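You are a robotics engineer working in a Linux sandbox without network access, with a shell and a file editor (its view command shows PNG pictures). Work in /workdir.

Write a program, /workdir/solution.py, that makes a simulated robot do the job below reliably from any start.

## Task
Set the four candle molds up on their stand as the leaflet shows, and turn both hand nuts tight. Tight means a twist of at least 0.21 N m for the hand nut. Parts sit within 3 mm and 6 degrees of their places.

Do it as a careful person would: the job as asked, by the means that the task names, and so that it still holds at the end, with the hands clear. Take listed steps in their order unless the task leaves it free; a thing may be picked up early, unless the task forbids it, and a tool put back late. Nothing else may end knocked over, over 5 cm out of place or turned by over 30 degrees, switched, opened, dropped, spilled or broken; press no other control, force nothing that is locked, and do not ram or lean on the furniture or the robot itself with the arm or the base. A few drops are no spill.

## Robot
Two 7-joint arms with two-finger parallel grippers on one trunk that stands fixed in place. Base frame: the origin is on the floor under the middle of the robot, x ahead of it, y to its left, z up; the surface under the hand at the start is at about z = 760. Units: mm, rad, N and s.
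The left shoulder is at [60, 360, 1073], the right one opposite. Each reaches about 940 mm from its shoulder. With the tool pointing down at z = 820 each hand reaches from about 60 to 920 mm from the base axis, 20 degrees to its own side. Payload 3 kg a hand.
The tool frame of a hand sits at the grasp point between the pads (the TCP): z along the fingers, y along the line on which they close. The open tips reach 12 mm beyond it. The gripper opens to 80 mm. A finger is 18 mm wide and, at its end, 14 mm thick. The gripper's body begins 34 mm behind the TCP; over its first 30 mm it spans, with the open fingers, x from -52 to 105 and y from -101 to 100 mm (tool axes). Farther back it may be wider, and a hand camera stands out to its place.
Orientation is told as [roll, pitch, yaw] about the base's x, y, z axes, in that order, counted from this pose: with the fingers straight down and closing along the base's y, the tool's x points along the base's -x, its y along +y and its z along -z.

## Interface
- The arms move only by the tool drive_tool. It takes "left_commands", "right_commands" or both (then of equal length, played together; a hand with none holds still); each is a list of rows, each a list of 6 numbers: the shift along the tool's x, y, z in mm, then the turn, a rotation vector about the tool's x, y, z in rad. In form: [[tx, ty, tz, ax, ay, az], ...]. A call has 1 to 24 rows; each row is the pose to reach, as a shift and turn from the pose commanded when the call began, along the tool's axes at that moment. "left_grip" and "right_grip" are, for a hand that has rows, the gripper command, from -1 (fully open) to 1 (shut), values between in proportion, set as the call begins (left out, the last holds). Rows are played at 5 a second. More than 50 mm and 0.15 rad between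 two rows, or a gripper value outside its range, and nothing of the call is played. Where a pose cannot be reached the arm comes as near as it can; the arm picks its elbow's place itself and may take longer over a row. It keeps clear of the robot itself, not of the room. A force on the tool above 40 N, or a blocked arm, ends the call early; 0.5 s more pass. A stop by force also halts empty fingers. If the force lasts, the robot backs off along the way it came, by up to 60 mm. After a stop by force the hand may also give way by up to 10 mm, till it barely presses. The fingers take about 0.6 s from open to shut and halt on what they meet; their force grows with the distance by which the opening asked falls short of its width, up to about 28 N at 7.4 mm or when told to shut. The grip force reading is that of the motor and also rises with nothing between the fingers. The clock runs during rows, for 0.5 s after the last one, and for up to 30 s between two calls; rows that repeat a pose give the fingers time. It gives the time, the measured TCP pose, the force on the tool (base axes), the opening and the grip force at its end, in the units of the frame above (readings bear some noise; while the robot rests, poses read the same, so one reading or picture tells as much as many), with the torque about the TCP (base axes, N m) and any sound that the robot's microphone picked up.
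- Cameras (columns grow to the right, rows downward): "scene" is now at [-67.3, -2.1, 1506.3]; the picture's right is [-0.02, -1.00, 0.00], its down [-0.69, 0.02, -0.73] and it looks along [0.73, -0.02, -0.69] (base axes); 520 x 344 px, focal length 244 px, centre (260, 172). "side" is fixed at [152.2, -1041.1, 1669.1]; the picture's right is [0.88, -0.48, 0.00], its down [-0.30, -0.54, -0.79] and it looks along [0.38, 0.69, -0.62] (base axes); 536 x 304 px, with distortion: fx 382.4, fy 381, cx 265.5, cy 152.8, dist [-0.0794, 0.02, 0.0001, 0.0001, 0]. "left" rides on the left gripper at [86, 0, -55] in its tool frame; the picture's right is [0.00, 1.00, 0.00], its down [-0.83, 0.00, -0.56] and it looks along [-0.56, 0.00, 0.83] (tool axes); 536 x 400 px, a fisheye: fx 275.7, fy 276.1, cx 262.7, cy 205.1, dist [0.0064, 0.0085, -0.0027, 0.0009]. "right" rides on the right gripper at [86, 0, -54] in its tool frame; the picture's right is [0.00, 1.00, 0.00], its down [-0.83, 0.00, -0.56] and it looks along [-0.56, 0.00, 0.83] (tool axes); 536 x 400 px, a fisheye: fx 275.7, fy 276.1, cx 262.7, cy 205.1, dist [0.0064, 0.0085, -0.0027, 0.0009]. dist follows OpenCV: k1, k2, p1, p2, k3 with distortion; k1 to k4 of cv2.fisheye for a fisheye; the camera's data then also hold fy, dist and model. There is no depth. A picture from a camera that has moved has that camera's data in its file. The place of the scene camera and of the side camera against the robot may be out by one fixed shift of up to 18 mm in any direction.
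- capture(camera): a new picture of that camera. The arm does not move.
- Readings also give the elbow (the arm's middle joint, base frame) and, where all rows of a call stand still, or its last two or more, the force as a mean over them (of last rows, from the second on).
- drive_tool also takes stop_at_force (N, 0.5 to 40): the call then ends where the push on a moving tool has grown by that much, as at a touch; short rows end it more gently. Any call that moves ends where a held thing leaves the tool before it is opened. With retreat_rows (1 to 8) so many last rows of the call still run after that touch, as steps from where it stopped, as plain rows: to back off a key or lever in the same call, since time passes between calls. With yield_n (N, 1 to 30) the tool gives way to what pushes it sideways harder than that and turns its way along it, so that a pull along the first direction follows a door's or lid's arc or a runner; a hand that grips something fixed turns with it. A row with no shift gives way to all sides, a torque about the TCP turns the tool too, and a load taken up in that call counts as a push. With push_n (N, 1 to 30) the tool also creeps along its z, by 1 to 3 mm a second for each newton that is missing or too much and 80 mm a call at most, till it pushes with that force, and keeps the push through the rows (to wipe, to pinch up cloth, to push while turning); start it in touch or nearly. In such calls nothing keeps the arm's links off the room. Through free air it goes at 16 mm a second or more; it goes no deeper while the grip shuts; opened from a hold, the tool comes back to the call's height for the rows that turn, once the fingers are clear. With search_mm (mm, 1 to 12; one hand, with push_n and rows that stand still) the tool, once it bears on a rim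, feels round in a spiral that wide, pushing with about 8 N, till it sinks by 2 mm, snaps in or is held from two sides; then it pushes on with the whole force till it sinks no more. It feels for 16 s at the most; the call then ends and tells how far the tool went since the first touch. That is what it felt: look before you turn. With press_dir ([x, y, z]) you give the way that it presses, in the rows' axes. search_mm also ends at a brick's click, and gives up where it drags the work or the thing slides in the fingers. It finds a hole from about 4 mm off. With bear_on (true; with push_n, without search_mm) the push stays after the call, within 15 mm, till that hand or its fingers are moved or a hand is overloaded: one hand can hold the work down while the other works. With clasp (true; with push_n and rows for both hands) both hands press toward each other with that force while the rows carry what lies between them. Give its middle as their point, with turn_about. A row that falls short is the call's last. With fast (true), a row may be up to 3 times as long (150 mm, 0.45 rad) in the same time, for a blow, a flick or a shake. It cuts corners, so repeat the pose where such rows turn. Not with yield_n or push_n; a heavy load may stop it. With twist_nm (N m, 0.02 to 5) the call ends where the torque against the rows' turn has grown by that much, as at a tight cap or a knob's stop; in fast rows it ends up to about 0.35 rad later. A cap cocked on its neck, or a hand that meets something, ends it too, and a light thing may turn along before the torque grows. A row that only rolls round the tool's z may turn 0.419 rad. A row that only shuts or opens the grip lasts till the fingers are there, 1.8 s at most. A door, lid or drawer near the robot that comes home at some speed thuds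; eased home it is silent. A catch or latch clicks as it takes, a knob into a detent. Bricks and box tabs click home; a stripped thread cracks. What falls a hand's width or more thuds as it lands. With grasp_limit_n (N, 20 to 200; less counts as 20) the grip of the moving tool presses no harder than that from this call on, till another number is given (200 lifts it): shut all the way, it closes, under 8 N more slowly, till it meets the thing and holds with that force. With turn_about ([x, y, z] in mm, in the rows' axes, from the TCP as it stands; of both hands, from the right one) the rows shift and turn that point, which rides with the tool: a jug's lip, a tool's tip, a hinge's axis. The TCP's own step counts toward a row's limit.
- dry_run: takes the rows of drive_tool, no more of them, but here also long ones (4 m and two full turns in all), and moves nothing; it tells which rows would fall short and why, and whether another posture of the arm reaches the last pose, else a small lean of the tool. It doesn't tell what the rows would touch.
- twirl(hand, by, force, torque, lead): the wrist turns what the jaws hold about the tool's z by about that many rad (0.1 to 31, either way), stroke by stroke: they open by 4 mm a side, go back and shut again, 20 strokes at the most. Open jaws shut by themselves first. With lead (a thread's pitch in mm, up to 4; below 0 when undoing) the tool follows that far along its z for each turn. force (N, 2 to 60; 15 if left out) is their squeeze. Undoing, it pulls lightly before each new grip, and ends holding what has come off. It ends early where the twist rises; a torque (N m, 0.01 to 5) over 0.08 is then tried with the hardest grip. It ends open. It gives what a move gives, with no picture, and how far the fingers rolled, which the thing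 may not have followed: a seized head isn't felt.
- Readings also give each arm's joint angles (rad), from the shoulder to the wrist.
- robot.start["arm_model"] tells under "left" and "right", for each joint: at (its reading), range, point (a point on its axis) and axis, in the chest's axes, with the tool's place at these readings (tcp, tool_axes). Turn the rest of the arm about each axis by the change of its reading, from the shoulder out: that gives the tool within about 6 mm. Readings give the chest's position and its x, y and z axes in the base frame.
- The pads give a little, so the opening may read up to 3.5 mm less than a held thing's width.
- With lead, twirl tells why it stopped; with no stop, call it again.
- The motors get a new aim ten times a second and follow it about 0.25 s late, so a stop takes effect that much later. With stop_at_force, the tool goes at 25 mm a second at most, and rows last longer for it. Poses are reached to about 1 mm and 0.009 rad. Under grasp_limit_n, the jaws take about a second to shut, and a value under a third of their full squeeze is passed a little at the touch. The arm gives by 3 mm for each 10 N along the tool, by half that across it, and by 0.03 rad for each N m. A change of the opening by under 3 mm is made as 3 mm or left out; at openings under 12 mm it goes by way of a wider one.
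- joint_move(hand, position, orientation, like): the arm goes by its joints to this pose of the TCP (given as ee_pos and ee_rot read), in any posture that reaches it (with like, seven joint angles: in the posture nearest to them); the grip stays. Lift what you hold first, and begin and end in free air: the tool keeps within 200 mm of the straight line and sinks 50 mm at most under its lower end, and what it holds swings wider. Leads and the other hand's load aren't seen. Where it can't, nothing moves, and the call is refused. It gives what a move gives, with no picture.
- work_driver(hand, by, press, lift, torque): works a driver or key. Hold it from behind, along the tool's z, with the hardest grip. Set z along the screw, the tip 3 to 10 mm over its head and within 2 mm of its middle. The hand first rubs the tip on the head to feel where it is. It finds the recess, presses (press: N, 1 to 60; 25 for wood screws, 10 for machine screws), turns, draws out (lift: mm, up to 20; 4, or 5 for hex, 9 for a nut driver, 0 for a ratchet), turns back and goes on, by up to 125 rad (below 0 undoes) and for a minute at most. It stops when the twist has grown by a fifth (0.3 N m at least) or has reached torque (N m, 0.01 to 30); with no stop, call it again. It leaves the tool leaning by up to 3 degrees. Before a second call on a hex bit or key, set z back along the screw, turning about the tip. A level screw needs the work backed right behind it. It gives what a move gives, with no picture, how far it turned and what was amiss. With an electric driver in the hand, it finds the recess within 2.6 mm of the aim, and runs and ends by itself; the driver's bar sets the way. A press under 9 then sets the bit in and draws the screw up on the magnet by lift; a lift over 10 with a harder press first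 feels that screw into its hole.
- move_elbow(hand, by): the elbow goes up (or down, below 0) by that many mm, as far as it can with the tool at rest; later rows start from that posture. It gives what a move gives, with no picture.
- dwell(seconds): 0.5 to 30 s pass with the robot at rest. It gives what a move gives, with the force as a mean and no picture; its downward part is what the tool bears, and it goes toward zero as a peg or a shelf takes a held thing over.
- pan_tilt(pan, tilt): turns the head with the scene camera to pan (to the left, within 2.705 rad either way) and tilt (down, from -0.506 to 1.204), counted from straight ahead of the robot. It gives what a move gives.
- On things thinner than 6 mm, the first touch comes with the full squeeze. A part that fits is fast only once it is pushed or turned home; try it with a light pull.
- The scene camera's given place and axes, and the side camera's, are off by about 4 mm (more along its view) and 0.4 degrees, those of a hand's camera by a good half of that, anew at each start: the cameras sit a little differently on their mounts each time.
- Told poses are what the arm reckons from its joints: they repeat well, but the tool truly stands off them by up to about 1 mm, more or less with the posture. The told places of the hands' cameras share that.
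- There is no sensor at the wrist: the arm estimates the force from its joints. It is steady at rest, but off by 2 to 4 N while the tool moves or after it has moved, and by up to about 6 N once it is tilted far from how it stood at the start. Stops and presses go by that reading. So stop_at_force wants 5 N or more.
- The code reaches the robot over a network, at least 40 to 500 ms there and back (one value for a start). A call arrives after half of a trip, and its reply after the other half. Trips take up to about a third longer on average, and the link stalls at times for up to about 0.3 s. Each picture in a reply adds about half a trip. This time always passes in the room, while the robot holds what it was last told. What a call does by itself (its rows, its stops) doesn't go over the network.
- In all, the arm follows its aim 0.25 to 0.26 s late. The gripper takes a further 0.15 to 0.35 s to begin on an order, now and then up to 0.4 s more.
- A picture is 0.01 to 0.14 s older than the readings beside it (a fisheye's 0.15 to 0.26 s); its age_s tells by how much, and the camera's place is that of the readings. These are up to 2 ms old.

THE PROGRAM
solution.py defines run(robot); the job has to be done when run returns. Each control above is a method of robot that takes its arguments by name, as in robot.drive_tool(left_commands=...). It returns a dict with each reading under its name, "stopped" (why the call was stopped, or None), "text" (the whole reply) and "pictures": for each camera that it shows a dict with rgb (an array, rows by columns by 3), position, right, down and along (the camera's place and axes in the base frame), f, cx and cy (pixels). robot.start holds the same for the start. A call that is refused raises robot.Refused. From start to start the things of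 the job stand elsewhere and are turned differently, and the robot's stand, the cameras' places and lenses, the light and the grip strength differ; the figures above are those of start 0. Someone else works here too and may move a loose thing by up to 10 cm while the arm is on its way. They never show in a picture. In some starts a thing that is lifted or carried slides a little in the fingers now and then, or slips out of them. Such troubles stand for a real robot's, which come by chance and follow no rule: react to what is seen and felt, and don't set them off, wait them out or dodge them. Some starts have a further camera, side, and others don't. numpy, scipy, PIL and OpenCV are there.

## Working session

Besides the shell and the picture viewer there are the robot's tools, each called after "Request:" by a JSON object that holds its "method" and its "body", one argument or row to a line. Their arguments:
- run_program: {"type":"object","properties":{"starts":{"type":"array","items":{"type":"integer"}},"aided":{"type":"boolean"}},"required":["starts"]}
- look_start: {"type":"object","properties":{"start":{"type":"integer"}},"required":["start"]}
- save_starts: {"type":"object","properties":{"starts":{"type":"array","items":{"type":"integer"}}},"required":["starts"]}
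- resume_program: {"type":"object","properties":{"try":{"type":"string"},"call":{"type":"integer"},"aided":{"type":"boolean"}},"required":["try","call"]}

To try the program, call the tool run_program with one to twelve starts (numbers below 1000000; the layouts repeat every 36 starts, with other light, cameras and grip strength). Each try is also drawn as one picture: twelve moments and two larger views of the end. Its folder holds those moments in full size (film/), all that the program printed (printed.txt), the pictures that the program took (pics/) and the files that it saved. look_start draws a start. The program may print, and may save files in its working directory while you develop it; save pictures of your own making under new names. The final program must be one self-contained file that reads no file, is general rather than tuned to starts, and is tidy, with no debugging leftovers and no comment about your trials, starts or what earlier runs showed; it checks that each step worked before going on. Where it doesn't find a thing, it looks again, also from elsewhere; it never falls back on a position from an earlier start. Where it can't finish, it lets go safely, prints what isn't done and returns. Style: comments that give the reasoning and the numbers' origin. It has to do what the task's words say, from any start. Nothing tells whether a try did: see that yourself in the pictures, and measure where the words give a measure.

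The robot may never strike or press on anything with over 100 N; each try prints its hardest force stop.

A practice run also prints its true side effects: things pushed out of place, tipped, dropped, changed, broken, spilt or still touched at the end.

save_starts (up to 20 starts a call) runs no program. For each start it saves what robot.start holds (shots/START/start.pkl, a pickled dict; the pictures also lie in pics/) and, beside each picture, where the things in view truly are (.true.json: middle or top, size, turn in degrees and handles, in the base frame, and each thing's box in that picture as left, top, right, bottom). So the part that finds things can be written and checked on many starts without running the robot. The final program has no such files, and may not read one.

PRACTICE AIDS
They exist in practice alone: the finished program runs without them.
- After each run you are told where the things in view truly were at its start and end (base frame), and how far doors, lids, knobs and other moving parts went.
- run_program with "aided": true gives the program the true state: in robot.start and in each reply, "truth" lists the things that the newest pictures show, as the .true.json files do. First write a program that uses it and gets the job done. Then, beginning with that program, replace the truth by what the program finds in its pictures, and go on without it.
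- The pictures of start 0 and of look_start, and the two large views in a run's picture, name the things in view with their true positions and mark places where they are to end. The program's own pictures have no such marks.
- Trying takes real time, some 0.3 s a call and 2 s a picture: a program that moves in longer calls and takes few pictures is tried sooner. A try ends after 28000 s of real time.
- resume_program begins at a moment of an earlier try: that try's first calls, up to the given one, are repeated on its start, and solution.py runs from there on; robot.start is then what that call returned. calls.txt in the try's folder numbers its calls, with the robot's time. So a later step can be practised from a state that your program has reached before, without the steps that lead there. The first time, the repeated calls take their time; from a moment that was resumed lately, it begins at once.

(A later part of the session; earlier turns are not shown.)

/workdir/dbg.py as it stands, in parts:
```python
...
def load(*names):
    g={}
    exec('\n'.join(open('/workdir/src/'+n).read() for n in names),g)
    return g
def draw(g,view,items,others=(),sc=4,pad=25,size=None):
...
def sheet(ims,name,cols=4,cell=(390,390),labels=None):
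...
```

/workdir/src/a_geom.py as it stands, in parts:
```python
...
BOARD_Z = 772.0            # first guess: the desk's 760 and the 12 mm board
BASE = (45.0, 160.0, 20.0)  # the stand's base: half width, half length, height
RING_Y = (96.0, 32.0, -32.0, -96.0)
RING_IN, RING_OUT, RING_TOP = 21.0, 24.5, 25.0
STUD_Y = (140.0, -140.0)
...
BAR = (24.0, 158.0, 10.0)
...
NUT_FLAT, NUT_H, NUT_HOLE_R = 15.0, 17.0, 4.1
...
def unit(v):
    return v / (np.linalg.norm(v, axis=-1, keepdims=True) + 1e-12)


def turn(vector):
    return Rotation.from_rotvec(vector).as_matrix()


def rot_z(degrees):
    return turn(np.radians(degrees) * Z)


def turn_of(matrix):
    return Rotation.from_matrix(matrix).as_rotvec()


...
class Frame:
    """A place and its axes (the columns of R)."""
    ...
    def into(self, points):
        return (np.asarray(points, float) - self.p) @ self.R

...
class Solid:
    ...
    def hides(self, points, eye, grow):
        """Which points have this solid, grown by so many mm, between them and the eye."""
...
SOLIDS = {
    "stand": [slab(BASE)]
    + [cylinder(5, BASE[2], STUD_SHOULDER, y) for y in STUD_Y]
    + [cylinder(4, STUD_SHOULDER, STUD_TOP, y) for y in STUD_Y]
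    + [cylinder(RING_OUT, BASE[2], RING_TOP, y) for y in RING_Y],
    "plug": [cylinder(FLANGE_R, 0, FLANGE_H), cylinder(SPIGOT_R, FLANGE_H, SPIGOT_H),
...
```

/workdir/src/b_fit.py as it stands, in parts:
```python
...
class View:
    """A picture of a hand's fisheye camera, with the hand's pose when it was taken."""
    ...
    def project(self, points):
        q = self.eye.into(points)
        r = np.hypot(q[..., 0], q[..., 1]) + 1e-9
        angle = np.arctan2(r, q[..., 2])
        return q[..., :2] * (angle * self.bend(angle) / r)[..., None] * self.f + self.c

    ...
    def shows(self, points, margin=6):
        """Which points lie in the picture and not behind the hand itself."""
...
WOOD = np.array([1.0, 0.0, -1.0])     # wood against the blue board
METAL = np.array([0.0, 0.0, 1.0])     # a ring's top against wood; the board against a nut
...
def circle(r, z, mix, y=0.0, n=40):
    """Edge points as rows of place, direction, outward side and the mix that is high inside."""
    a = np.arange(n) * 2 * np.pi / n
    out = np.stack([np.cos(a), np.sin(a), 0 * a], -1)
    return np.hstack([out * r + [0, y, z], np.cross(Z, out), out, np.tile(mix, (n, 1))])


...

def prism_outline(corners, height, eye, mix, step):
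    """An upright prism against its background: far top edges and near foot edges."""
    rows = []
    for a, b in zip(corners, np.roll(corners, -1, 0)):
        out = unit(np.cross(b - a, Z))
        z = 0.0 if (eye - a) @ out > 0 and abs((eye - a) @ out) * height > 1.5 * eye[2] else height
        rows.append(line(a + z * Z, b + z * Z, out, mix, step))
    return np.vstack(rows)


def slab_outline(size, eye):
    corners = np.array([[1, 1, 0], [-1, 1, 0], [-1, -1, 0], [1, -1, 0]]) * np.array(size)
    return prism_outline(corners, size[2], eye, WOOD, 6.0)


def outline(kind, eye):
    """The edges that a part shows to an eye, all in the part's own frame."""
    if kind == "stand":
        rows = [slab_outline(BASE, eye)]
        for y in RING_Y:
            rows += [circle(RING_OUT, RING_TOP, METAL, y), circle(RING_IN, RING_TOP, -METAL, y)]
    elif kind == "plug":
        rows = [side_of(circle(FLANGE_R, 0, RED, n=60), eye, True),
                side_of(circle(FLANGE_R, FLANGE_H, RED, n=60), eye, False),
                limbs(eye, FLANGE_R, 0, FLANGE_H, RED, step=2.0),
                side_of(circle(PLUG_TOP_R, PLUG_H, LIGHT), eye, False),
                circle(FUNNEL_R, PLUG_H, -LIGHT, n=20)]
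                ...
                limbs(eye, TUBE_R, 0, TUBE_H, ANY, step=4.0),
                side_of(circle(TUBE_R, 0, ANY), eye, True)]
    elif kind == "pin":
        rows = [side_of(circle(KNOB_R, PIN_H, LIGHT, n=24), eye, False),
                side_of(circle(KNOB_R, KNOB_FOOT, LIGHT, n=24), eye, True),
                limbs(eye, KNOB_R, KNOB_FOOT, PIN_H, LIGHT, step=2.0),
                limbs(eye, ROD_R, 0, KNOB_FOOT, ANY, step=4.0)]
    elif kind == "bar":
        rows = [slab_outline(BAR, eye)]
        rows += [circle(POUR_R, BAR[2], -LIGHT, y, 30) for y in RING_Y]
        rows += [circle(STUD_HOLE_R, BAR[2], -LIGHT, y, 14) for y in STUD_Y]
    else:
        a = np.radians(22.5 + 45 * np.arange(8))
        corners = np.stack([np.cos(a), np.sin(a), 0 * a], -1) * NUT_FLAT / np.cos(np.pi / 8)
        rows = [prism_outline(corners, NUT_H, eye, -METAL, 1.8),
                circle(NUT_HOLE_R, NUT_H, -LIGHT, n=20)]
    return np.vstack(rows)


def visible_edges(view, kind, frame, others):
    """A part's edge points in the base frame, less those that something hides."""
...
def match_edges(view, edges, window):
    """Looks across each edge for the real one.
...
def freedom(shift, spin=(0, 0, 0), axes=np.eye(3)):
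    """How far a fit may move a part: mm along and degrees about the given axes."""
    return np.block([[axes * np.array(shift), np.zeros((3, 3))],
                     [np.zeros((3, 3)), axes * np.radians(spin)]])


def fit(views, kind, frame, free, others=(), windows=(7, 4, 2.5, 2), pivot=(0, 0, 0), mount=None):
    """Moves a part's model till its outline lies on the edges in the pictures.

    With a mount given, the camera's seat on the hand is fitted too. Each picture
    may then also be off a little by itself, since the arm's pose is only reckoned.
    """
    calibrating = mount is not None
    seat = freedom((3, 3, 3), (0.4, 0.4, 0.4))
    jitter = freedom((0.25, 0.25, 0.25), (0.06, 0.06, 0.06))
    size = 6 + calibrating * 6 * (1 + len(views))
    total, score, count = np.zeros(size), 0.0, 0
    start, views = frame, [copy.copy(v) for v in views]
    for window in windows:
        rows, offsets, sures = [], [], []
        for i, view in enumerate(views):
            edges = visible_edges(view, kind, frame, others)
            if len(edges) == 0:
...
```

Request:
{"method": "run_program", "body": {
  "starts": [0,72],
  "aided": true
}}

```text
start 0: the program ran to its end; ended at 110 s after 77 calls; force stops 0; side effects: none; picture: runs/007_start0/film.png
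truly, at the start (base frame, mm): mold plug middle [741.0, 36.0, 784.0], turned -178.0 degrees; wick pin middle [860.0, -373.0, 837.0], turned -90.0 degrees; mold tube middle [853.0, 77.0, 812.0], turned 93.0 degrees; mold plug middle [878.0, 184.0, 784.0], turned 102.0 degrees; wick pin middle [858.0, -428.0, 837.0], turned -90.0 degrees; mold tube middle [738.0, 135.0, 812.0], turned -97.0 degrees; mold plug middle [683.0, 43.0, 784.0], turned -7.0 degrees; wick pin middle [812.0, -373.0, 837.0], turned -90.0 degrees; mold tube middle [795.0, 55.0, 812.0], turned -90.0 degrees; mold plug middle [632.0, 195.0, 784.0], turned 77.0 degrees; wick pin middle [811.0, -428.0, 837.0], turned -90.0 degrees; mold tube middle [719.0, 194.0, 812.0], turned 86.0 degrees; clamp bar middle [670.0, -160.0, 789.0], turned -90.0 degrees; hand nut middle [615.0, -369.0, 780.0], turned -125.0 degrees; hand nut middle [689.0, -523.0, 780.0], turned 98.0 degrees; blue project board middle [740.0, -160.0, 780.0], turned -90.0 degrees
truly, at the end (base frame, mm): mold plug middle [741.0, 36.0, 784.0], turned -178.0 degrees; wick pin middle [860.0, -373.0, 837.0], turned -90.0 degrees; mold tube middle [853.0, 77.0, 812.0], turned 93.0 degrees; mold plug middle [878.0, 184.0, 784.0], turned 102.0 degrees; wick pin middle [858.0, -428.0, 837.0], turned -90.0 degrees; mold tube middle [738.0, 135.0, 812.0], turned -97.0 degrees; mold plug middle [683.0, 43.0, 784.0], turned -7.0 degrees; wick pin middle [812.0, -373.0, 837.0], turned -90.0 degrees; mold tube middle [795.0, 55.0, 812.0], turned -90.0 degrees; mold plug middle [632.0, 195.0, 784.0], turned 77.0 degrees; wick pin middle [811.0, -428.0, 837.0], turned -90.0 degrees; mold tube middle [719.0, 194.0, 812.0], turned 86.0 degrees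; clamp bar middle [670.0, -160.0, 789.0], turned -90.0 degrees; hand nut middle [615.0, -369.0, 780.0], turned -125.0 degrees; hand nut middle [689.0, -523.0, 780.0], turned 98.0 degrees; teal t-shirt middle [691.0, 489.0, 791.0], its own corners (two of the hem, then the upper outer ends) [[659.0, 478.0, 769.0], [685.0, 471.0, 761.0], [749.0, 403.0, 761.0], [664.0, 589.0, 762.0]], the middle of its top edge [735.0, 506.0, 762.0], 21% lying open
truly, parts that move: breaker panel door turns from 0 (shut) to 110 (open) degrees: 0 at the start, 0 to 0 on the way, 0 at the end
.3 -0.5 -0.6] [-0.002 -0.171 -0.003] F [0.6, -0.3, -0.5] T [0.01, -0.1, 0.1] gap 80.1 0.0 t 57.2 
go right [ 789.7 -399.7  939.7] [-0.3  0.3 -0.3] [-0.003 -0.523  0.   ] F [-0.1, 0.1, 0.3] T [0.03, -0.09, 0.16] gap 80.1 0.1 t 60.0 
go right [ 615.3 -368.9  900.1] [0.3 0.1 0.1] [ 0.001 -0.003 -0.002] F [-0.3, -0.2, -1.2] T [0.21, -0.07, -0.03] gap 80.1 0.1 t 62.4 
go right [ 614.8 -368.6  819.9] [-0.2  0.4 -0.1] [0.002 0.    0.   ] F [-0.4, -0.1, 0.0] T [0.06, -0.17, 0.04] gap 80.1 0.0 t 64.2 
go right [ 615.  -369.2  819.1] [ 0.  -0.2 -0.9] [0.005 0.264 1.053] F [-0.6, 0.7, -0.7] T [-0.04, -0.13, 0.22] gap 80.1 0.0 t 67.1 
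go right [ 615.4 -368.6  819.8] [ 0.4  0.4 -0.2] [-0.004 -0.353  2.101] F [-0.4, -1.0, -1.8] T [0.32, -0.09, 0.0] gap 80.1 0.0 t 70.4 
go right [ 614.6 -368.8  999.4] [-0.4  0.2 -0.6] [-0.003 -0.351  2.1  ] F [0.3, -1.9, -1.2] T [0.35, -0.07, -0.04] gap 80.1 0.0 t 72.8 
go right [ 449.9 -449.5 1050.2] [-0.1  0.5  0.2] [-0.005 -0.003  0.523] F [1.8, 0.3, -1.6] T [0.17, 0.12, 0.0] gap 80.1 0.1 t 76.1 
go left [ 700.4  120.9 1020.6] [0.4 0.9 0.6] [ 0.     0.    -0.002] F [-1.0, -0.9, -0.2] T [0.06, -0.11, -0.02] gap 80.1 0.1 t 79.7 
go left [719.9 149.5 900.6] [-0.1 -0.5  0.6] [ 0.     0.    -0.002] F [-0.8, 0.6, 0.1] T [-0.1, -0.03, 0.01] gap 80.1 0.2 t 82.4 
go left [699.3 149.8 900.6] [-0.7 -0.2  0.6] [-0.004 -0.527  0.005] F [0.0, -0.8, 0.5] T [-0.02, 0.16, 0.0] gap 80.1 0.2 t 84.5 
go left [719.5 149.8 900.3] [-0.5 -0.2  0.3] [-0.002  0.    -1.046] F [-1.0, -0.6, 0.4] T [-0.03, 0.04, -0.02] gap 80.1 0.1 t 87.7 
go left [699.9 149.5 899.7] [-0.1 -0.5 -0.3] [-2.0e-03  3.0e-03 -2.1e+00] F [-0.4, -0.3, 1.9] T [-0.13, 0.01, 0.01] gap 80.1 0.0 t 90.7 
go left [700.7 119.9 900. ] [ 0.7 -0.1  0. ] [-2.00e-03  2.00e-03 -3.14e+00] F [0.0, 0.9, 0.7] T [-0.07, 0.15, 0.07] gap 80.1 0.0 t 93.7 
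go left [739.9 135.  889.7] [-0.1  0.  -0.3] [-2.000e-03  5.220e-01 -3.138e+00] F [-0.4, -1.1, 1.5] T [-0.11, 0.1, 0.0] gap 80.1 0.1 t 96.1 
go left [631.7 196.2 889.9] [-0.3  1.2 -0.1] [ 0.     0.264 -3.14 ] F [-0.1, -1.6, 0.6] T [0.05, 0.02, 0.06] gap 80.1 0.1 t 98.9 
go left [631.8 195.2 829.5] [-0.2  0.2 -0.5] [-0.004  0.177 -3.14 ] F [0.4, -0.6, 1.9] T [-0.01, 0.21, -0.01] gap 80.1 0.1 t 100.7 
go left [631.8 195.5 829.4] [-0.2  0.5 -0.6] [-0.002 -0.002 -1.569] F [-1.3, -0.8, 0.3] T [-0.03, 0.02, 0.04] gap 80.1 0.0 t 104.5 
go left [631.9 194.9 829.2] [-0.1 -0.1 -0.8] [-0.002 -0.52  -0.175] F [0.5, -0.6, 1.2] T [-0.18, 0.27, -0.01] gap 80.1 0.2 t 108.8

start 72: the program ran to its end; ended at 93 s after 77 calls; force stops 0; side effects: none; picture: runs/007_start72/film.png
truly, at the start (base frame, mm): mold plug middle [741.0, 36.0, 784.0], turned -178.0 degrees; wick pin middle [860.0, -373.0, 837.0], turned -90.0 degrees; mold tube middle [853.0, 77.0, 812.0], turned 93.0 degrees; mold plug middle [878.0, 184.0, 784.0], turned 102.0 degrees; wick pin middle [858.0, -428.0, 837.0], turned -90.0 degrees; mold tube middle [738.0, 135.0, 812.0], turned -97.0 degrees; mold plug middle [683.0, 43.0, 784.0], turned -7.0 degrees; wick pin middle [812.0, -373.0, 837.0], turned -90.0 degrees; mold tube middle [795.0, 55.0, 812.0], turned -90.0 degrees; mold plug middle [632.0, 195.0, 784.0], turned 77.0 degrees; wick pin middle [811.0, -428.0, 837.0], turned -90.0 degrees; mold tube middle [719.0, 194.0, 812.0], turned 86.0 degrees; clamp bar middle [670.0, -160.0, 789.0], turned -90.0 degrees; hand nut middle [615.0, -369.0, 780.0], turned -125.0 degrees; hand nut middle [689.0, -523.0, 780.0], turned 98.0 degrees; blue project board middle [740.0,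 -160.0, 780.0], turned -90.0 degrees
truly, at the end (base frame, mm): mold plug middle [741.0, 36.0, 784.0], turned -178.0 degrees; wick pin middle [860.0, -373.0, 837.0], turned -90.0 degrees; mold tube middle [853.0, 77.0, 812.0], turned 93.0 degrees; mold plug middle [878.0, 184.0, 784.0], turned 102.0 degrees; wick pin middle [858.0, -428.0, 837.0], turned -90.0 degrees; mold tube middle [738.0, 135.0, 812.0], turned -97.0 degrees; mold plug middle [683.0, 43.0, 784.0], turned -7.0 degrees; wick pin middle [812.0, -373.0, 837.0], turned -90.0 degrees; mold tube middle [795.0, 55.0, 812.0], turned -90.0 degrees; mold plug middle [632.0, 195.0, 784.0], turned 77.0 degrees; wick pin middle [811.0, -428.0, 837.0], turned -90.0 degrees; mold tube middle [719.0, 194.0, 812.0], turned 86.0 degrees; clamp bar middle [670.0, -160.0, 789.0], turned -90.0 degrees; hand nut middle [615.0, -369.0, 780.0], turned -125.0 degrees; hand nut middle [689.0, -523.0, 780.0], turned 98.0 degrees; teal t-shirt middle [691.0, 489.0, 791.0], its own corners (two of the hem, then the upper outer ends) [[659.0, 478.0, 769.0], [685.0, 471.0, 761.0], [749.0, 403.0, 761.0], [664.0, 589.0, 762.0]], the middle of its top edge [735.0, 506.0, 762.0], 21% lying open
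truly, parts that move: breaker panel door turns from 0 (shut) to 110 (open) degrees: 0 at the start, 0 to 0 on the way, 0 at the end
2] F [-0.6, 2.4, -0.8] T [-0.14, -0.2, -0.01] gap 80.1 0.0 t 49.4 
go right [ 789.4 -400.2  939.9] [-0.6 -0.2 -0.1] [ 0.    -0.529 -0.003] F [0.0, 2.3, 0.4] T [-0.09, -0.31, -0.08] gap 80.1 0.1 t 51.0 
go right [ 615.4 -368.9  900.3] [0.4 0.1 0.3] [-0.005 -0.007  0.   ] F [0.2, -1.3, -0.1] T [0.23, -0.1, 0.12] gap 80.1 0.1 t 53.1 
go right [ 614.9 -369.1  820.4] [-0.1 -0.1  0.4] [-0.005  0.002 -0.002] F [0.1, -0.5, -0.9] T [0.05, -0.12, 0.08] gap 80.1 0.0 t 54.6 
go right [ 615.  -369.   820.4] [0.  0.  0.4] [0.004 0.264 1.047] F [-0.2, 1.3, -0.3] T [-0.13, -0.13, 0.09] gap 80.1 0.1 t 57.3 
go right [ 614.5 -369.   820.5] [-0.5  0.   0.5] [ 2.000e-03 -3.530e-01  2.096e+00] F [-0.4, 1.3, -0.9] T [0.04, -0.15, 0.04] gap 80.1 0.1 t 60.3 
go right [ 614.6 -369.4  999.8] [-0.4 -0.4 -0.2] [ 2.000e-03 -3.510e-01  2.095e+00] F [1.1, -0.4, -2.4] T [0.18, 0.02, 0.18] gap 80.1 0.1 t 62.2 
go right [ 449.8 -449.8 1050.1] [-0.2  0.2  0.1] [-0.002 -0.004  0.515] F [-1.1, -0.5, 0.0] T [0.12, -0.31, 0.03] gap 80.1 0.1 t 65.3 
go left [ 700.   120.  1018.5] [ 0.   0.  -1.5] [0.002 0.002 0.   ] F [-0.8, 0.5, 1.0] T [0.07, -0.04, -0.11] gap 80.1 0.1 t 68.2 
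go left [720.4 150.9 900.5] [0.4 0.9 0.5] [ 0.     0.002 -0.002] F [-1.0, 1.5, 1.1] T [-0.09, -0.01, -0.06] gap 80.1 0.0 t 69.9 
go left [700.2 150.6 899.5] [ 0.2  0.6 -0.5] [-0.004 -0.522  0.007] F [1.2, 1.3, -0.4] T [-0.13, 0.1, -0.25] gap 80.1 0.2 t 71.8 
go left [720.1 150.5 899.7] [ 0.1  0.5 -0.3] [-1.000e-03  2.000e-03 -1.047e+00] F [1.0, 1.2, 1.2] T [-0.2, 0.32, 0.03] gap 80.1 0.1 t 74.9 
go left [700.3 150.  899.4] [ 0.3  0.  -0.6] [ 2.000e-03  0.000e+00 -2.096e+00] F [1.0, -0.1, -0.4] T [0.03, 0.2, -0.12] gap 80.1 0.1 t 77.7 
go left [699.7 120.  900.4] [-0.3  0.   0.4] [-1.00e-03  4.00e-03  3.14e+00] F [0.7, 1.0, 3.2] T [0.05, 0.19, -0.1] gap 80.1 0.1 t 80.4 
go left [739.5 135.4 889.9] [-0.5  0.4 -0.1] [ 0.     0.523 -3.14 ] F [1.1, 0.5, 1.7] T [-0.07, 0.08, -0.14] gap 80.1 0.0 t 82.3 
go left [632.1 194.6 889.9] [ 0.1 -0.4 -0.1] [-2.000e-03  2.650e-01  3.141e+00] F [1.4, -0.7, 1.5] T [-0.01, 0.17, -0.13] gap 80.1 0.0 t 84.0 
go left [632.  195.1 830.1] [0.  0.1 0.1] [-2.00e-03  1.74e-01  3.14e+00] F [0.2, -0.9, 2.9] T [0.04, 0.2, -0.05] gap 80.1 0.1 t 85.5 
go left [631.8 195.1 829.9] [-0.2  0.1 -0.1] [ 0.     0.004 -1.569] F [0.7, 1.3, 1.3] T [-0.1, 0.24, -0.17] gap 80.1 0.1 t 89.1 
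go left [632.1 195.1 831. ] [0.1 0.1 1. ] [ 0.002 -0.523 -0.175] F [1.0, -0.9, -0.8] T [0.02, 0.11, -0.12] gap 80.1 0.1 t 92.5
```

```bash
cd /workdir; cat > t2.py <<'E'
from dbg import *
import sys
from scipy.optimize import least_squares
g=load('a_geom.py','b_fit.py'); globals().update(g)
def model(d,eye):
    bw,bl,bh,ri,ro,rt,pitch=d
    rows=[]
    C=np.array([[1,1,0],[-1,1,0],[-1,-1,0],[1,-1,0]])*np.array([bw,bl,0])
    for k,(a,b) in enumerate(zip(C,np.roll(C,-1,0))):
        out=unit(np.cross(b-a,Z)); s=(eye-a)@out
        n=50 if k%2 else 15; t=(np.arange(n)[:,None]+1)/(n+1)
        for z,ok in((bh,s<-5),(0,s>25)):
            rows.append(np.hstack([a+t*(b-a)+z*Z,np.tile(np.r_[unit(b-a),out,WOOD,ok],(n,1))]))
    for k in(-1.5,-.5,.5,1.5):
        for e in (circle(ro,rt,METAL,k*pitch),circle(ri,rt,-METAL,k*pitch)): rows.append(np.hstack([e,np.ones((len(e),1))]))
    return np.vstack(rows)
for run in ('007_start0','007_start72'):
  S=pickle.load(open(f'runs/{run}/shots.pkl','rb'))
  idx=[i for i,s in enumerate(S) if s['tag']=='s']
  for intr in (0,1):
    x=np.r_[800,-160,772,0, np.zeros(6), 45,160,20,21,24.5,25,64, 0,0,0,0]
    def views(x):
        vs=[View(S[i],Frame(*S[i]['tcp']),80,Frame(x[4:7],turn(np.radians(x[7:10])))) for i in idx]
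        for v in vs: v.f=v.f*(1+x[17]/100); v.c=v.c+x[18:20]; v.k=v.k+[x[20]/100,0,0,0]
        return vs
    vs0=views(x)
    for w in (6,4,3,2,2):
        fr=Frame(x[:3],rot_z(x[3])); data=[]; vs=views(x)
        for v in vs:
            eye=fr.into(v.eye.p); e=model(x[10:17],eye); ok=e[:,12]>0
            for s in SOLIDS['stand'][1:5]: ok&=~s.hides(e[:,:3],eye,1.5)
            E=np.hstack([fr.out(e[:,:3]),e[:,3:6]@fr.R.T,e[:,6:9]@fr.R.T,e[:,9:12]]); ok&=v.shows(E[:,:3])
            E=E[ok]; off,sure,_=match_edges(v,E,w)
            px=v.project(E[:,:3]); al=unit(v.project(E[:,:3]+.1*E[:,3:6])-px); ac=al[:,::-1]*[1,-1]; ac*=np.sign((ac*(v.project(E[:,:3]+.1*E[:,6:9])-px)).sum(1))[:,None]
            data.append((eye,ok,px+ac*off[:,None],ac,sure))
        def res(x,split=False):
            fr=Frame(x[:3],rot_z(x[3])); R=[]
            for v,v0,(eye,ok,tg,ac,sure) in zip(vs,vs0,data):
                v.eye=v.told@Frame(x[4:7],turn(np.radians(x[7:10]))); v.f=v0.f*(1+x[17]/100); v.c=v0.c+x[18:20]; v.k=v0.k+[x[20]/100,0,0,0]
                R.append(((v.project(fr.out(model(x[10:17],eye)[ok,:3]))-tg)*ac).sum(1)*np.sqrt(sure))
            if split: return R
            return np.r_[np.hstack(R),x[17:]*(0.01 if intr else 1000)]
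        x=least_squares(res,x,loss='cauchy',f_scale=max(.4,w/4),max_nfev=8).x
    np.set_printoptions(precision=2,suppress=True,linewidth=200)
    print(run,'pose',x[:4],'mount',x[4:10],'dims',x[10:17],'intr',x[17:]); print('   ',np.array([np.median(np.abs(r))*1.48 for r in res(x,True)]))
E
python3 t2.py
```

```text
007_start0 pose [ 800.11 -159.93  777.17   -0.05] mount [ 0.03  1.17  0.78  0.14 -0.29  0.14] dims [ 45.31 160.45  12.32  20.63  24.1   20.67  64.03] intr [ 0.    0.   -1.09  0.  ]
    [0.23 0.32 0.24 0.29 0.16 0.14 0.35 0.22 0.25 0.21 0.15 0.23 0.27 0.27 0.32 0.17]
007_start0 pose [ 800.13 -159.94  776.84   -0.05] mount [ 0.13  1.26 -0.27  0.06 -0.2   0.15] dims [ 45.29 160.35  12.61  20.63  24.1   20.92  64.04] intr [ 0.37  0.56 -0.57  0.05]
    [0.24 0.34 0.24 0.29 0.17 0.15 0.33 0.22 0.24 0.18 0.15 0.23 0.28 0.24 0.36 0.15]
007_start72 pose [ 799.43 -159.11  776.97   -0.11] mount [-0.05 -0.46 -2.66  0.02  0.03  0.14] dims [ 45.19 160.06  13.04  20.64  24.04  21.28  63.94] intr [ 0.45 -0.   -0.   -0.  ]
    [0.78 0.81 0.28 0.13 0.27 0.14 0.42 0.17 0.18 0.63 0.37 0.37 0.29 0.21 0.21 0.28]
007_start72 pose [ 799.42 -159.11  776.94   -0.11] mount [-0.14 -0.88 -2.64  0.15 -0.07  0.13] dims [ 45.15 160.01  13.23  20.63  24.04  21.35  63.93] intr [ 0.51 -0.55 -1.05 -0.2 ]
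    [0.71 0.81 0.28 0.13 0.25 0.14 0.43 0.17 0.19 0.63 0.36 0.38 0.27 0.21 0.2  0.31]
```

```bash
cd /workdir; python3 - <<'E'
s=open('t2.py').read()
s=s.replace("0,0,0,0]\n    def views","0,0,0,0, np.zeros(6*len(idx))]\n    def M(x,k): return Frame(x[4:7],turn(np.radians(x[7:10])))@Frame(x[21+6*k:24+6*k]*.3,turn(np.radians(x[24+6*k:27+6*k]*.06)))\n    def views")
s=s.replace("vs=[View(S[i],Frame(*S[i]['tcp']),80,Frame(x[4:7],turn(np.radians(x[7:10])))) for i in idx]","vs=[View(S[i],Frame(*S[i]['tcp']),80,M(x,k)) for k,i in enumerate(idx)]")
s=s.replace("for v,v0,(eye,ok,tg,ac,sure) in zip(vs,vs0,data):","for k,(v,v0,(eye,ok,tg,ac,sure)) in enumerate(zip(vs,vs0,data)):")
s=s.replace("v.eye=v.told@Frame(x[4:7],turn(np.radians(x[7:10])));","v.eye=v.told@M(x,k);")
s=s.replace("return np.r_[np.hstack(R),x[17:]*(0.01 if intr else 1000)]","r=np.hstack(R); sc=max(.4,w/4); r=np.sign(r)*sc*np.sqrt(np.log1p((r/sc)**2)); return np.r_[r,(x[17:21]-[0,-.5,-.5,0])*(0.01 if intr else 1000),x[21:]]")
s=s.replace("loss='cauchy',f_scale=max(.4,w/4),max_nfev=8","max_nfev=3")
s=s.replace("45,160,20,21,24.5,25,64","45,160,14,20.7,24,22,64").replace("800,-160,772,0,","800,-160,776,0,").replace("(6,4,3,2,2)","(5,3,2,2)")
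s=s.replace("'intr',x[17:]);","'intr',x[17:21]); print((x[21:].reshape(-1,6)*[.3,.3,.3,.06,.06,.06]).T);")
open('t2.py','w').write(s)
E
time python3 t2.py
```

```text
007_start0 pose [ 800.06 -159.84  777.11   -0.07] mount [ 0.18  1.34  0.67  0.02 -0.43  0.15] dims [ 45.2  160.21  12.87  20.6   24.07  21.1   63.95] intr [ 0.  -0.5 -0.5 -0. ]
[[ 0.1  -0.11  0.07 -0.02 -0.04 -0.   -0.04  0.11 -0.04 -0.02  0.02 -0.17 -0.08  0.1   0.22 -0.11]
 [-0.08 -0.13  0.11 -0.16 -0.04 -0.07  0.16  0.15  0.16 -0.01 -0.04 -0.03 -0.14  0.1   0.01 -0.01]
 [-0.    0.07  0.04  0.06  0.    0.12  0.01 -0.22 -0.22 -0.05 -0.06  0.13  0.07  0.26 -0.06 -0.16]
 [ 0.01  0.02 -0.03  0.03  0.03  0.02 -0.03 -0.03 -0.03  0.   -0.01 -0.02  0.02 -0.02  0.    0.01]
 [ 0.03 -0.01 -0.01  0.    0.   -0.01  0.    0.02  0.01  0.01  0.   -0.   -0.02 -0.01  0.01 -0.03]
 [-0.    0.05  0.04  0.04  0.03  0.    0.01 -0.01 -0.04 -0.01  0.   -0.07 -0.05  0.01  0.01 -0.02]]
    [0.19 0.13 0.13 0.12 0.16 0.13 0.13 0.13 0.17 0.15 0.14 0.16 0.15 0.16 0.16 0.13]
007_start0 pose [ 800.05 -159.84  777.13   -0.09] mount [ 0.37  1.33  0.39 -0.01 -0.2   0.18] dims [ 45.18 160.14  12.86  20.6   24.06  21.1   63.93] intr [ 0.13  0.81 -0.33 -0.04]
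[[ 0.11 -0.12  0.06 -0.02 -0.03  0.01 -0.04  0.1  -0.03 -0.03  0.04 -0.17 -0.09  0.11  0.22 -0.11]
 [-0.08 -0.13  0.11 -0.15 -0.04 -0.07  0.16  0.14  0.16 -0.02 -0.03 -0.02 -0.14  0.09  0.03 -0.01]
 [-0.03  0.07  0.05  0.05  0.01  0.15  0.   -0.21 -0.21 -0.03 -0.08  0.12  0.07  0.24 -0.04 -0.15]
 [ 0.02  0.02 -0.02  0.03  0.03  0.02 -0.03 -0.03 -0.03  0.   -0.01 -0.02  0.02 -0.02 -0.    0.02]
 [ 0.04 -0.01 -0.01  0.    0.   -0.01  0.    0.02  0.01  0.    0.01 -0.01 -0.02 -0.    0.01 -0.03]
 [-0.01  0.04  0.05  0.04  0.04  0.01  0.01 -0.   -0.04 -0.01 -0.02 -0.06 -0.05  0.01  0.   -0.01]]
    [0.19 0.13 0.14 0.12 0.16 0.14 0.13 0.13 0.17 0.15 0.15 0.15 0.15 0.16 0.15 0.13]
007_start72 pose [ 799.3  -159.13  777.44   -0.07] mount [ 0.03 -0.46 -1.52  0.09 -0.07  0.08] dims [ 45.08 159.9   13.12  20.6   24.01  21.26  63.86] intr [ 0.  -0.5 -0.5 -0. ]
[[ 0.04  0.21  0.19 -0.06 -0.21 -0.04  0.02 -0.03 -0.05 -0.14  0.12 -0.01 -0.12  0.02 -0.15  0.2 ]
 [ 0.35  0.33 -0.07 -0.1  -0.03  0.02 -0.23 -0.01 -0.1   0.19 -0.13 -0.19  0.14  0.11  0.01 -0.3 ]
 [-0.19 -0.43  0.19  0.04 -0.07 -0.05  0.16 -0.08  0.01 -0.15  0.27 -0.06 -0.01  0.11  0.03  0.24]
 [-0.08 -0.06  0.    0.02  0.01 -0.    0.04  0.03  0.03 -0.03  0.04  0.04 -0.02 -0.01 -0.01  0.01]
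 [ 0.01  0.02  0.01 -0.01 -0.03 -0.02  0.    0.01  0.02 -0.01  0.02  0.03 -0.01  0.   -0.03  0.02]
 [-0.02  0.03  0.02 -0.   -0.01  0.02 -0.03 -0.05 -0.04 -0.02  0.05 -0.04 -0.01  0.05  0.    0.04]]
    [0.17 0.16 0.12 0.12 0.14 0.13 0.12 0.13 0.12 0.15 0.15 0.15 0.14 0.15 0.14 0.11]
007_start72 pose [ 799.29 -159.13  777.47   -0.08] mount [ 0.19 -0.38 -1.76  0.01  0.13  0.1 ] dims [ 45.07 159.84  13.1   20.6   24.    21.26  63.84] intr [ 0.11  0.63 -0.01 -0.03]
[[ 0.05  0.2   0.19 -0.06 -0.2  -0.02  0.01 -0.03 -0.05 -0.15  0.14 -0.01 -0.13  0.02 -0.16  0.2 ]
 [ 0.35  0.33 -0.07 -0.1  -0.02  0.02 -0.23 -0.02 -0.1   0.18 -0.13 -0.18  0.14  0.1   0.03 -0.29]
 [-0.21 -0.43  0.19  0.03 -0.07 -0.03  0.15 -0.07  0.02 -0.14  0.25 -0.07 -0.01  0.1   0.05  0.24]
 [-0.08 -0.06  0.    0.01  0.01 -0.    0.04  0.03  0.03 -0.03  0.04  0.03 -0.02 -0.01 -0.01  0.01]
 [ 0.01  0.02  0.01 -0.01 -0.04 -0.02  0.    0.01  0.01 -0.02  0.02  0.03 -0.02  0.01 -0.03  0.02]
 [-0.02  0.03  0.03 -0.01  0.    0.03 -0.03 -0.05 -0.03 -0.02  0.03 -0.04 -0.01  0.05 -0.01  0.05]]
    [0.17 0.15 0.12 0.12 0.14 0.13 0.12 0.13 0.12 0.14 0.14 0.15 0.14 0.16 0.15 0.11]
real	1m7.860s
user	1m15.637s
sys	0m0.381s
```

```bash
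cd /workdir; python3 - <<'E'
s=open('src/a_geom.py').read()
s=s.replace("BASE = (45.0, 160.0, 20.0)  # the stand's base: half width, half length, height","BASE = (45.0, 160.0, 18.0)  # the stand's base: half width, half length, height\nBASE_FEET = 5.0")
s=s.replace("21.0, 24.5, 25.0","20.6, 24.0, 26.2")
open('src/a_geom.py','w').write(s)
s=open('src/b_fit.py').read()
s=s.replace("def prism_outline(corners, height, eye, mix, step):","def prism_outline(corners, foot, top, eye, mix, step):")
s=s.replace("""        z = 0.0 if (eye - a) @ out > 0 and abs((eye - a) @ out) * height > 1.5 * eye[2] else height
""","""        z = foot if (eye - a) @ out > 0 else top
""")
s=s.replace("def slab_outline(size, eye):","def slab_outline(size, foot, eye):").replace("prism_outline(corners, size[2], eye, WOOD, 6.0)","prism_outline(corners, foot, size[2], eye, WOOD, 6.0)")
s=s.replace("slab_outline(BASE, eye)","slab_outline(BASE, BASE_FEET, eye)").replace("slab_outline(BAR, eye)","slab_outline(BAR, 0.0, eye)").replace("prism_outline(corners, NUT_H,","prism_outline(corners, 0.0, NUT_H,")
s=s.replace("0.25, 0.25, 0.25), (0.06, 0.06, 0.06)","0.2, 0.2, 0.2), (0.04, 0.04, 0.04)")
open('src/b_fit.py','w').write(s)
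E
cat > t3.py <<'E'
from dbg import *
np.set_printoptions(precision=2,suppress=True,linewidth=200)
g=load('a_geom.py','b_fit.py'); globals().update(g)
def groups(vs,kind,fr,others=()):
    # residual per outline group, regressed on outward and upward shift
    acc={}
    for v in vs:
        e=visible_edges(v,kind,fr,others)
        if not len(e): continue
        off,sure,gain=match_edges(v,e,2); L=fr.into(e[:,:3])
        for k in range(len(e)):
            vert=abs(e[k,5])>.9
            r=np.hypot(L[k,0],L[k,1]) if kind not in('bar','nut') else 0
            key=('limb' if vert else round(L[k,2],1),round(r,1),tuple(e[k,9:]))
            if kind=='bar': key+=(abs(L[k,1])>120, round(abs(e[k,6]))if e[k,9]==1 else 0)
            acc.setdefault(key,[]).append((off[k],sure[k],gain[k]@e[k,6:9],gain[k]@fr.R[:,2]))
    for key,a in acc.items():
        a=np.array(a); w=a[:,1]*(np.abs(a[:,0])<1.8); A=a[:,2:]
        x=np.linalg.solve(A.T@(A*w[:,None])+.1*np.eye(2),A.T@(a[:,0]*w))
        print('     ',[float(k) if isinstance(k,np.floating) else k for k in key[:2]],np.array(key[2]),key[3:],len(a),'found %.2f'%w.mean(),'out,up',x,'rms %.2f'%np.sqrt(((a[:,0]-A@x)**2*w).sum()/w.sum()))
ims=[]
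for run in ('007_start0','007_start72'):
    S=pickle.load(open(f'runs/{run}/shots.pkl','rb'))
    V=lambda tags,m=Frame(): [View(s,Frame(*s['tcp']),80,m) for s in S if s['tag'] in tags]
    f=fit(V('s'),'stand',Frame([800,-160,772]),freedom((10,10,5),(0,0,3)),mount=Frame(),windows=(7,7,4,2.5,2,2)); m=f.mount
    print(run,f.frame.p,f.frame.yaw,f.score,m.p,np.degrees(turn_of(m.R)))
    vs=V('sb',m); q=fit(vs,'bar',Frame([670,-160,784]),freedom((5,5,2),(0,0,3))); print('bar',q.frame.p,q.frame.yaw,q.score); groups(vs,'bar',q.frame)
    vs=V('n',m); q=max((fit(vs,'nut',Frame([615,-369,772],rot_z(a)),freedom((5,5,2),(0,0,20))) for a in(0,15,30)),key=lambda q:q.score); print('nut',q.frame.p,q.frame.yaw,q.score); groups(vs,'nut',q.frame)
    if run=='007_start0': ims+=[draw(g,v,[('nut',q.frame)],pad=10) for v in vs[1:]]
    vs=V('p',m)
    for p in ((812,-373),(858,-428)):
        q=fit(vs,'pin',Frame([*p,776]),freedom((3,3,2),(3,3,0)),pivot=(0,0,60)); print('pin',q.frame.p,q.frame.out([0,0,122]),q.frame.tilt,q.score); groups(vs,'pin',q.frame)
    if run=='007_start0': ims+=[draw(g,v,[('pin',q.frame)],pad=10) for v in vs[:4]]
    f=fit(V('l'),'tube',Frame([738,135,772]),freedom((5,5,3)),mount=Frame(),windows=(9,7,4,2.5,2,2)); m=f.mount
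    print('tube',f.frame.p,f.score,m.p,np.degrees(turn_of(m.R))); vs=V('l',m); groups(vs,'tube',f.frame)
    if run=='007_start0': ims+=[draw(g,vs[i],[('tube',f.frame)],pad=10) for i in (1,2,6)]
    for p in ((632,195),(683,43)):
        q=fit(vs,'plug',Frame([*p,772]),freedom((5,5,2))); print('plug',q.frame.p,q.score); groups(vs,'plug',q.frame)
        if run=='007_start0' and p[0]==632: ims+=[draw(g,vs[i],[('plug',q.frame)],pad=10) for i in (8,10)]
sheet(ims,'v/a.png')
E
python3 t3.py
```

```text
007_start0 [ 800.02 -159.88  772.08] -0.0517983587853584 0.9981968444778362 [0.18 1.59 0.73] [-0.03 -0.32  0.14]
bar [ 670.22 -159.77  784.56] -0.08652446456096755 0.9640504939626784
      [10.0, 0] [ 1.  0. -1.] (np.True_, 0) 192 found 1.00 out,up [ 0.32 -0.57] rms 0.27
      [10.0, 0] [ 1.  0. -1.] (np.True_, 1) 197 found 1.00 out,up [ 0.2  -0.28] rms 0.23
      [10.0, 0] [ 1.  0. -1.] (np.False_, 1) 656 found 0.98 out,up [ 0.21 -0.15] rms 0.27
      [10.0, 0] [-0.4 -0.4 -0.2] (np.False_, 0) 1719 found 1.00 out,up [ 0.03 -0.01] rms 0.25
      [10.0, 0] [-0.4 -0.4 -0.2] (np.True_, 0) 350 found 1.00 out,up [-0.44 -0.25] rms 0.28
      [0.0, 0] [ 1.  0. -1.] (np.True_, 1) 105 found 0.80 out,up [-0.57 -0.51] rms 0.62
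      [0.0, 0] [ 1.  0. -1.] (np.False_, 1) 425 found 0.86 out,up [-0.26 -0.43] rms 0.52
nut [ 614.67 -368.31  772.4 ] -12.392830098719344 0.7794117647058824
      [17.0, 0] [-0. -0. -1.] () 102 found 0.98 out,up [-0.15  0.01] rms 0.45
      [0.0, 0] [-0. -0. -1.] () 90 found 0.46 out,up [-0.51 -0.63] rms 0.92
      [17.0, 0] [-0.4 -0.4 -0.2] () 80 found 1.00 out,up [-0.02  0.19] rms 0.30
pin [ 809.69 -374.77  774.55] [ 812.96 -370.96  896.45] 2.3573376455358726 0.7227272727272728
      [122.0, 6.5] [0.4 0.4 0.2] () 63 found 0.70 out,up [-0.21 -0.05] rms 0.41
      [106.0, 6.5] [0.4 0.4 0.2] () 53 found 0.53 out,up [0.09 1.1 ] rms 0.60
      ['limb', 6.5] [0.4 0.4 0.2] () 80 found 0.79 out,up [0.06 0.  ] rms 0.60
      ['limb', 1.8] [0. 0. 0.] () 244 found 0.83 out,up [-0. -0.] rms 0.63
pin [ 860.53 -429.82  775.82] [ 855.63 -425.86  897.65] 2.959273670071085 0.7078384798099763
      [122.0, 6.5] [0.4 0.4 0.2] () 62 found 0.79 out,up [-0.2   0.13] rms 0.57
      [106.0, 6.5] [0.4 0.4 0.2] () 51 found 0.54 out,up [0.31 0.85] rms 0.66
      ['limb', 6.5] [0.4 0.4 0.2] () 80 found 0.65 out,up [0.01 0.  ] rms 0.54
      ['limb', 1.8] [0. 0. 0.] () 228 found 0.85 out,up [ 0.12 -0.  ] rms 0.72
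tube [737.73 135.17 772.07] 0.83779399837794 [-0.84  0.94 -2.53] [-0.04  0.01  0.08]
      [80.0, 18.0] [0.4 0.4 0.2] () 342 found 0.94 out,up [0.   0.03] rms 0.36
      [80.0, 15.5] [-0.4 -0.4 -0.2] () 336 found 0.99 out,up [ 0.21 -0.  ] rms 0.32
      ['limb', 18.0] [0. 0. 0.] () 388 found 0.62 out,up [-0.19  0.  ] rms 0.50
      [0.0, 18.0] [0. 0. 0.] () 165 found 0.45 out,up [-0.15 -0.24] rms 0.41
plug [632.14 195.03 772.76] 0.8693918245264207
      [0.0, 20.0] [ 1.  -1.8  0. ] () 225 found 0.92 out,up [0.1  0.79] rms 0.77
      [13.0, 20.0] [ 1.  -1.8  0. ] () 261 found 1.00 out,up [-0.15  0.54] rms 0.32
      ['limb', 20.0] [ 1.  -1.8  0. ] () 120 found 0.99 out,up [-0.17  0.  ] rms 0.35
      [25.0, 13.3] [0.4 0.4 0.2] () 214 found 0.64 out,up [ 0.24 -0.19] rms 0.64
      [25.0, 4.2] [-0.4 -0.4 -0.2] () 183 found 0.98 out,up [ 0.01 -0.46] rms 0.36
plug [682.86  43.15 772.71] 0.925845147219193
      [0.0, 20.0] [ 1.  -1.8  0. ] () 269 found 1.00 out,up [-0.45  0.07] rms 0.36
      [13.0, 20.0] [ 1.  -1.8  0. ] () 186 found 0.96 out,up [-0.09  0.25] rms 0.44
      ['limb', 20.0] [ 1.  -1.8  0. ] () 126 found 0.99 out,up [-0.06 -0.  ] rms 0.44
      [25.0, 13.3] [0.4 0.4 0.2] () 174 found 0.95 out,up [ 0.69 -1.12] rms 0.41
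      [25.0, 4.2] [-0.4 -0.4 -0.2] () 162 found 0.97 out,up [-0.13 -0.72] rms 0.37
007_start72 [ 799.33 -159.12  772.17] -0.09239397119148919 1.0 [ 0.09 -0.4  -1.46] [0.03 0.01 0.11]
bar [ 669.54 -158.89  784.57] -0.03250373381833345 0.9747668678003292
      [10.0, 0] [ 1.  0. -1.] (np.True_, 0) 192 found 1.00 out,up [-0.08 -0.09] rms 0.36
      [10.0, 0] [ 1.  0. -1.] (np.True_, 1) 196 found 1.00 out,up [ 0.16 -0.21] rms 0.28
      [10.0, 0] [ 1.  0. -1.] (np.False_, 1) 675 found 0.99 out,up [ 0.15 -0.12] rms 0.34
      [10.0, 0] [-0.4 -0.4 -0.2] (np.False_, 0) 1710 found 1.00 out,up [ 0.07 -0.04] rms 0.33
      [10.0, 0] [-0.4 -0.4 -0.2] (np.True_, 0) 342 found 1.00 out,up [-0.37 -0.31] rms 0.33
      [0.0, 0] [ 1.  0. -1.] (np.True_, 1) 105 found 0.93 out,up [-0.5  -0.78] rms 0.59
      [0.0, 0] [ 1.  0. -1.] (np.False_, 1) 426 found 0.90 out,up [-0.22 -0.32] rms 0.54
nut [ 614.11 -367.71  772.59] 32.238689649779005 0.8051470588235294
      [17.0, 0] [-0. -0. -1.] () 102 found 0.99 out,up [-0.11 -0.02] rms 0.40
      [0.0, 0] [-0. -0. -1.] () 90 found 0.53 out,up [-0.64 -0.62] rms 0.86
      [17.0, 0] [-0.4 -0.4 -0.2] () 80 found 1.00 out,up [0.05 0.15] rms 0.29
pin [ 808.53 -374.35  776.43] [ 812.96 -371.02  898.3 ] 2.603257598590587 0.7090909090909091
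      [122.0, 6.5] [0.4 0.4 0.2] () 63 found 0.62 out,up [-0.41 -0.11] rms 0.83
      [106.0, 6.5] [0.4 0.4 0.2] () 54 found 0.82 out,up [-0.05  0.16] rms 0.67
      ['limb', 6.5] [0.4 0.4 0.2] () 80 found 0.87 out,up [ 0.07 -0.  ] rms 0.71
      ['limb', 1.8] [0. 0. 0.] () 244 found 0.84 out,up [ 0.06 -0.  ] rms 0.69
pin [ 860.27 -429.6   776.01] [ 854.89 -425.39  897.82] 3.2139685533126694 0.6556603773584906
      [122.0, 6.5] [0.4 0.4 0.2] () 62 found 0.80 out,up [ 0.23 -0.39] rms 0.74
      [106.0, 6.5] [0.4 0.4 0.2] () 51 found 0.51 out,up [-0.52  0.4 ] rms 0.63
      ['limb', 6.5] [0.4 0.4 0.2] () 80 found 0.61 out,up [-0.  0.] rms 0.57
      ['limb', 1.8] [0. 0. 0.] () 230 found 0.84 out,up [ 0.07 -0.  ] rms 0.74
tube [738.31 135.18 773.04] 0.8018318068276437 [-0.64  2.67  1.92] [ 0.09  0.   -0.06]
      [80.0, 18.0] [0.4 0.4 0.2] () 330 found 0.91 out,up [0.16 0.03] rms 0.77
      [80.0, 15.5] [-0.4 -0.4 -0.2] () 326 found 0.99 out,up [0.07 0.01] rms 0.76
      ['limb', 18.0] [0. 0. 0.] () 384 found 0.54 out,up [-0.07  0.  ] rms 0.83
      [0.0, 18.0] [0. 0. 0.] () 160 found 0.38 out,up [-0.11 -0.52] rms 0.66
plug [632.46 194.99 773.62] 0.8411122144985105
      [0.0, 20.0] [ 1.  -1.8  0. ] () 227 found 0.88 out,up [-0.17  0.27] rms 0.71
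      [13.0, 20.0] [ 1.  -1.8  0. ] () 257 found 1.00 out,up [-0.13  0.51] rms 0.54
      ['limb', 20.0] [ 1.  -1.8  0. ] () 120 found 1.00 out,up [-0.15  0.  ] rms 0.60
      [25.0, 13.3] [0.4 0.4 0.2] () 213 found 0.70 out,up [ 0.43 -0.43] rms 0.60
      [25.0, 4.2] [-0.4 -0.4 -0.2] () 189 found 0.96 out,up [-0.15 -0.51] rms 0.50
plug [683.61  42.69 773.36] 0.8775956284153006
      [0.0, 20.0] [ 1.  -1.8  0. ] () 271 found 0.99 out,up [-0.19  0.3 ] rms 0.56
      [13.0, 20.0] [ 1.  -1.8  0. ] () 182 found 0.96 out,up [-0.02  0.22] rms 0.51
      ['limb', 20.0] [ 1.  -1.8  0. ] () 126 found 0.99 out,up [-0.05 -0.  ] rms 0.56
      [25.0, 13.3] [0.4 0.4 0.2] () 167 found 0.96 out,up [ 0.5  -0.71] rms 0.61
      [25.0, 4.2] [-0.4 -0.4 -0.2] () 169 found 0.93 out,up [-0.37 -0.75] rms 0.57
```

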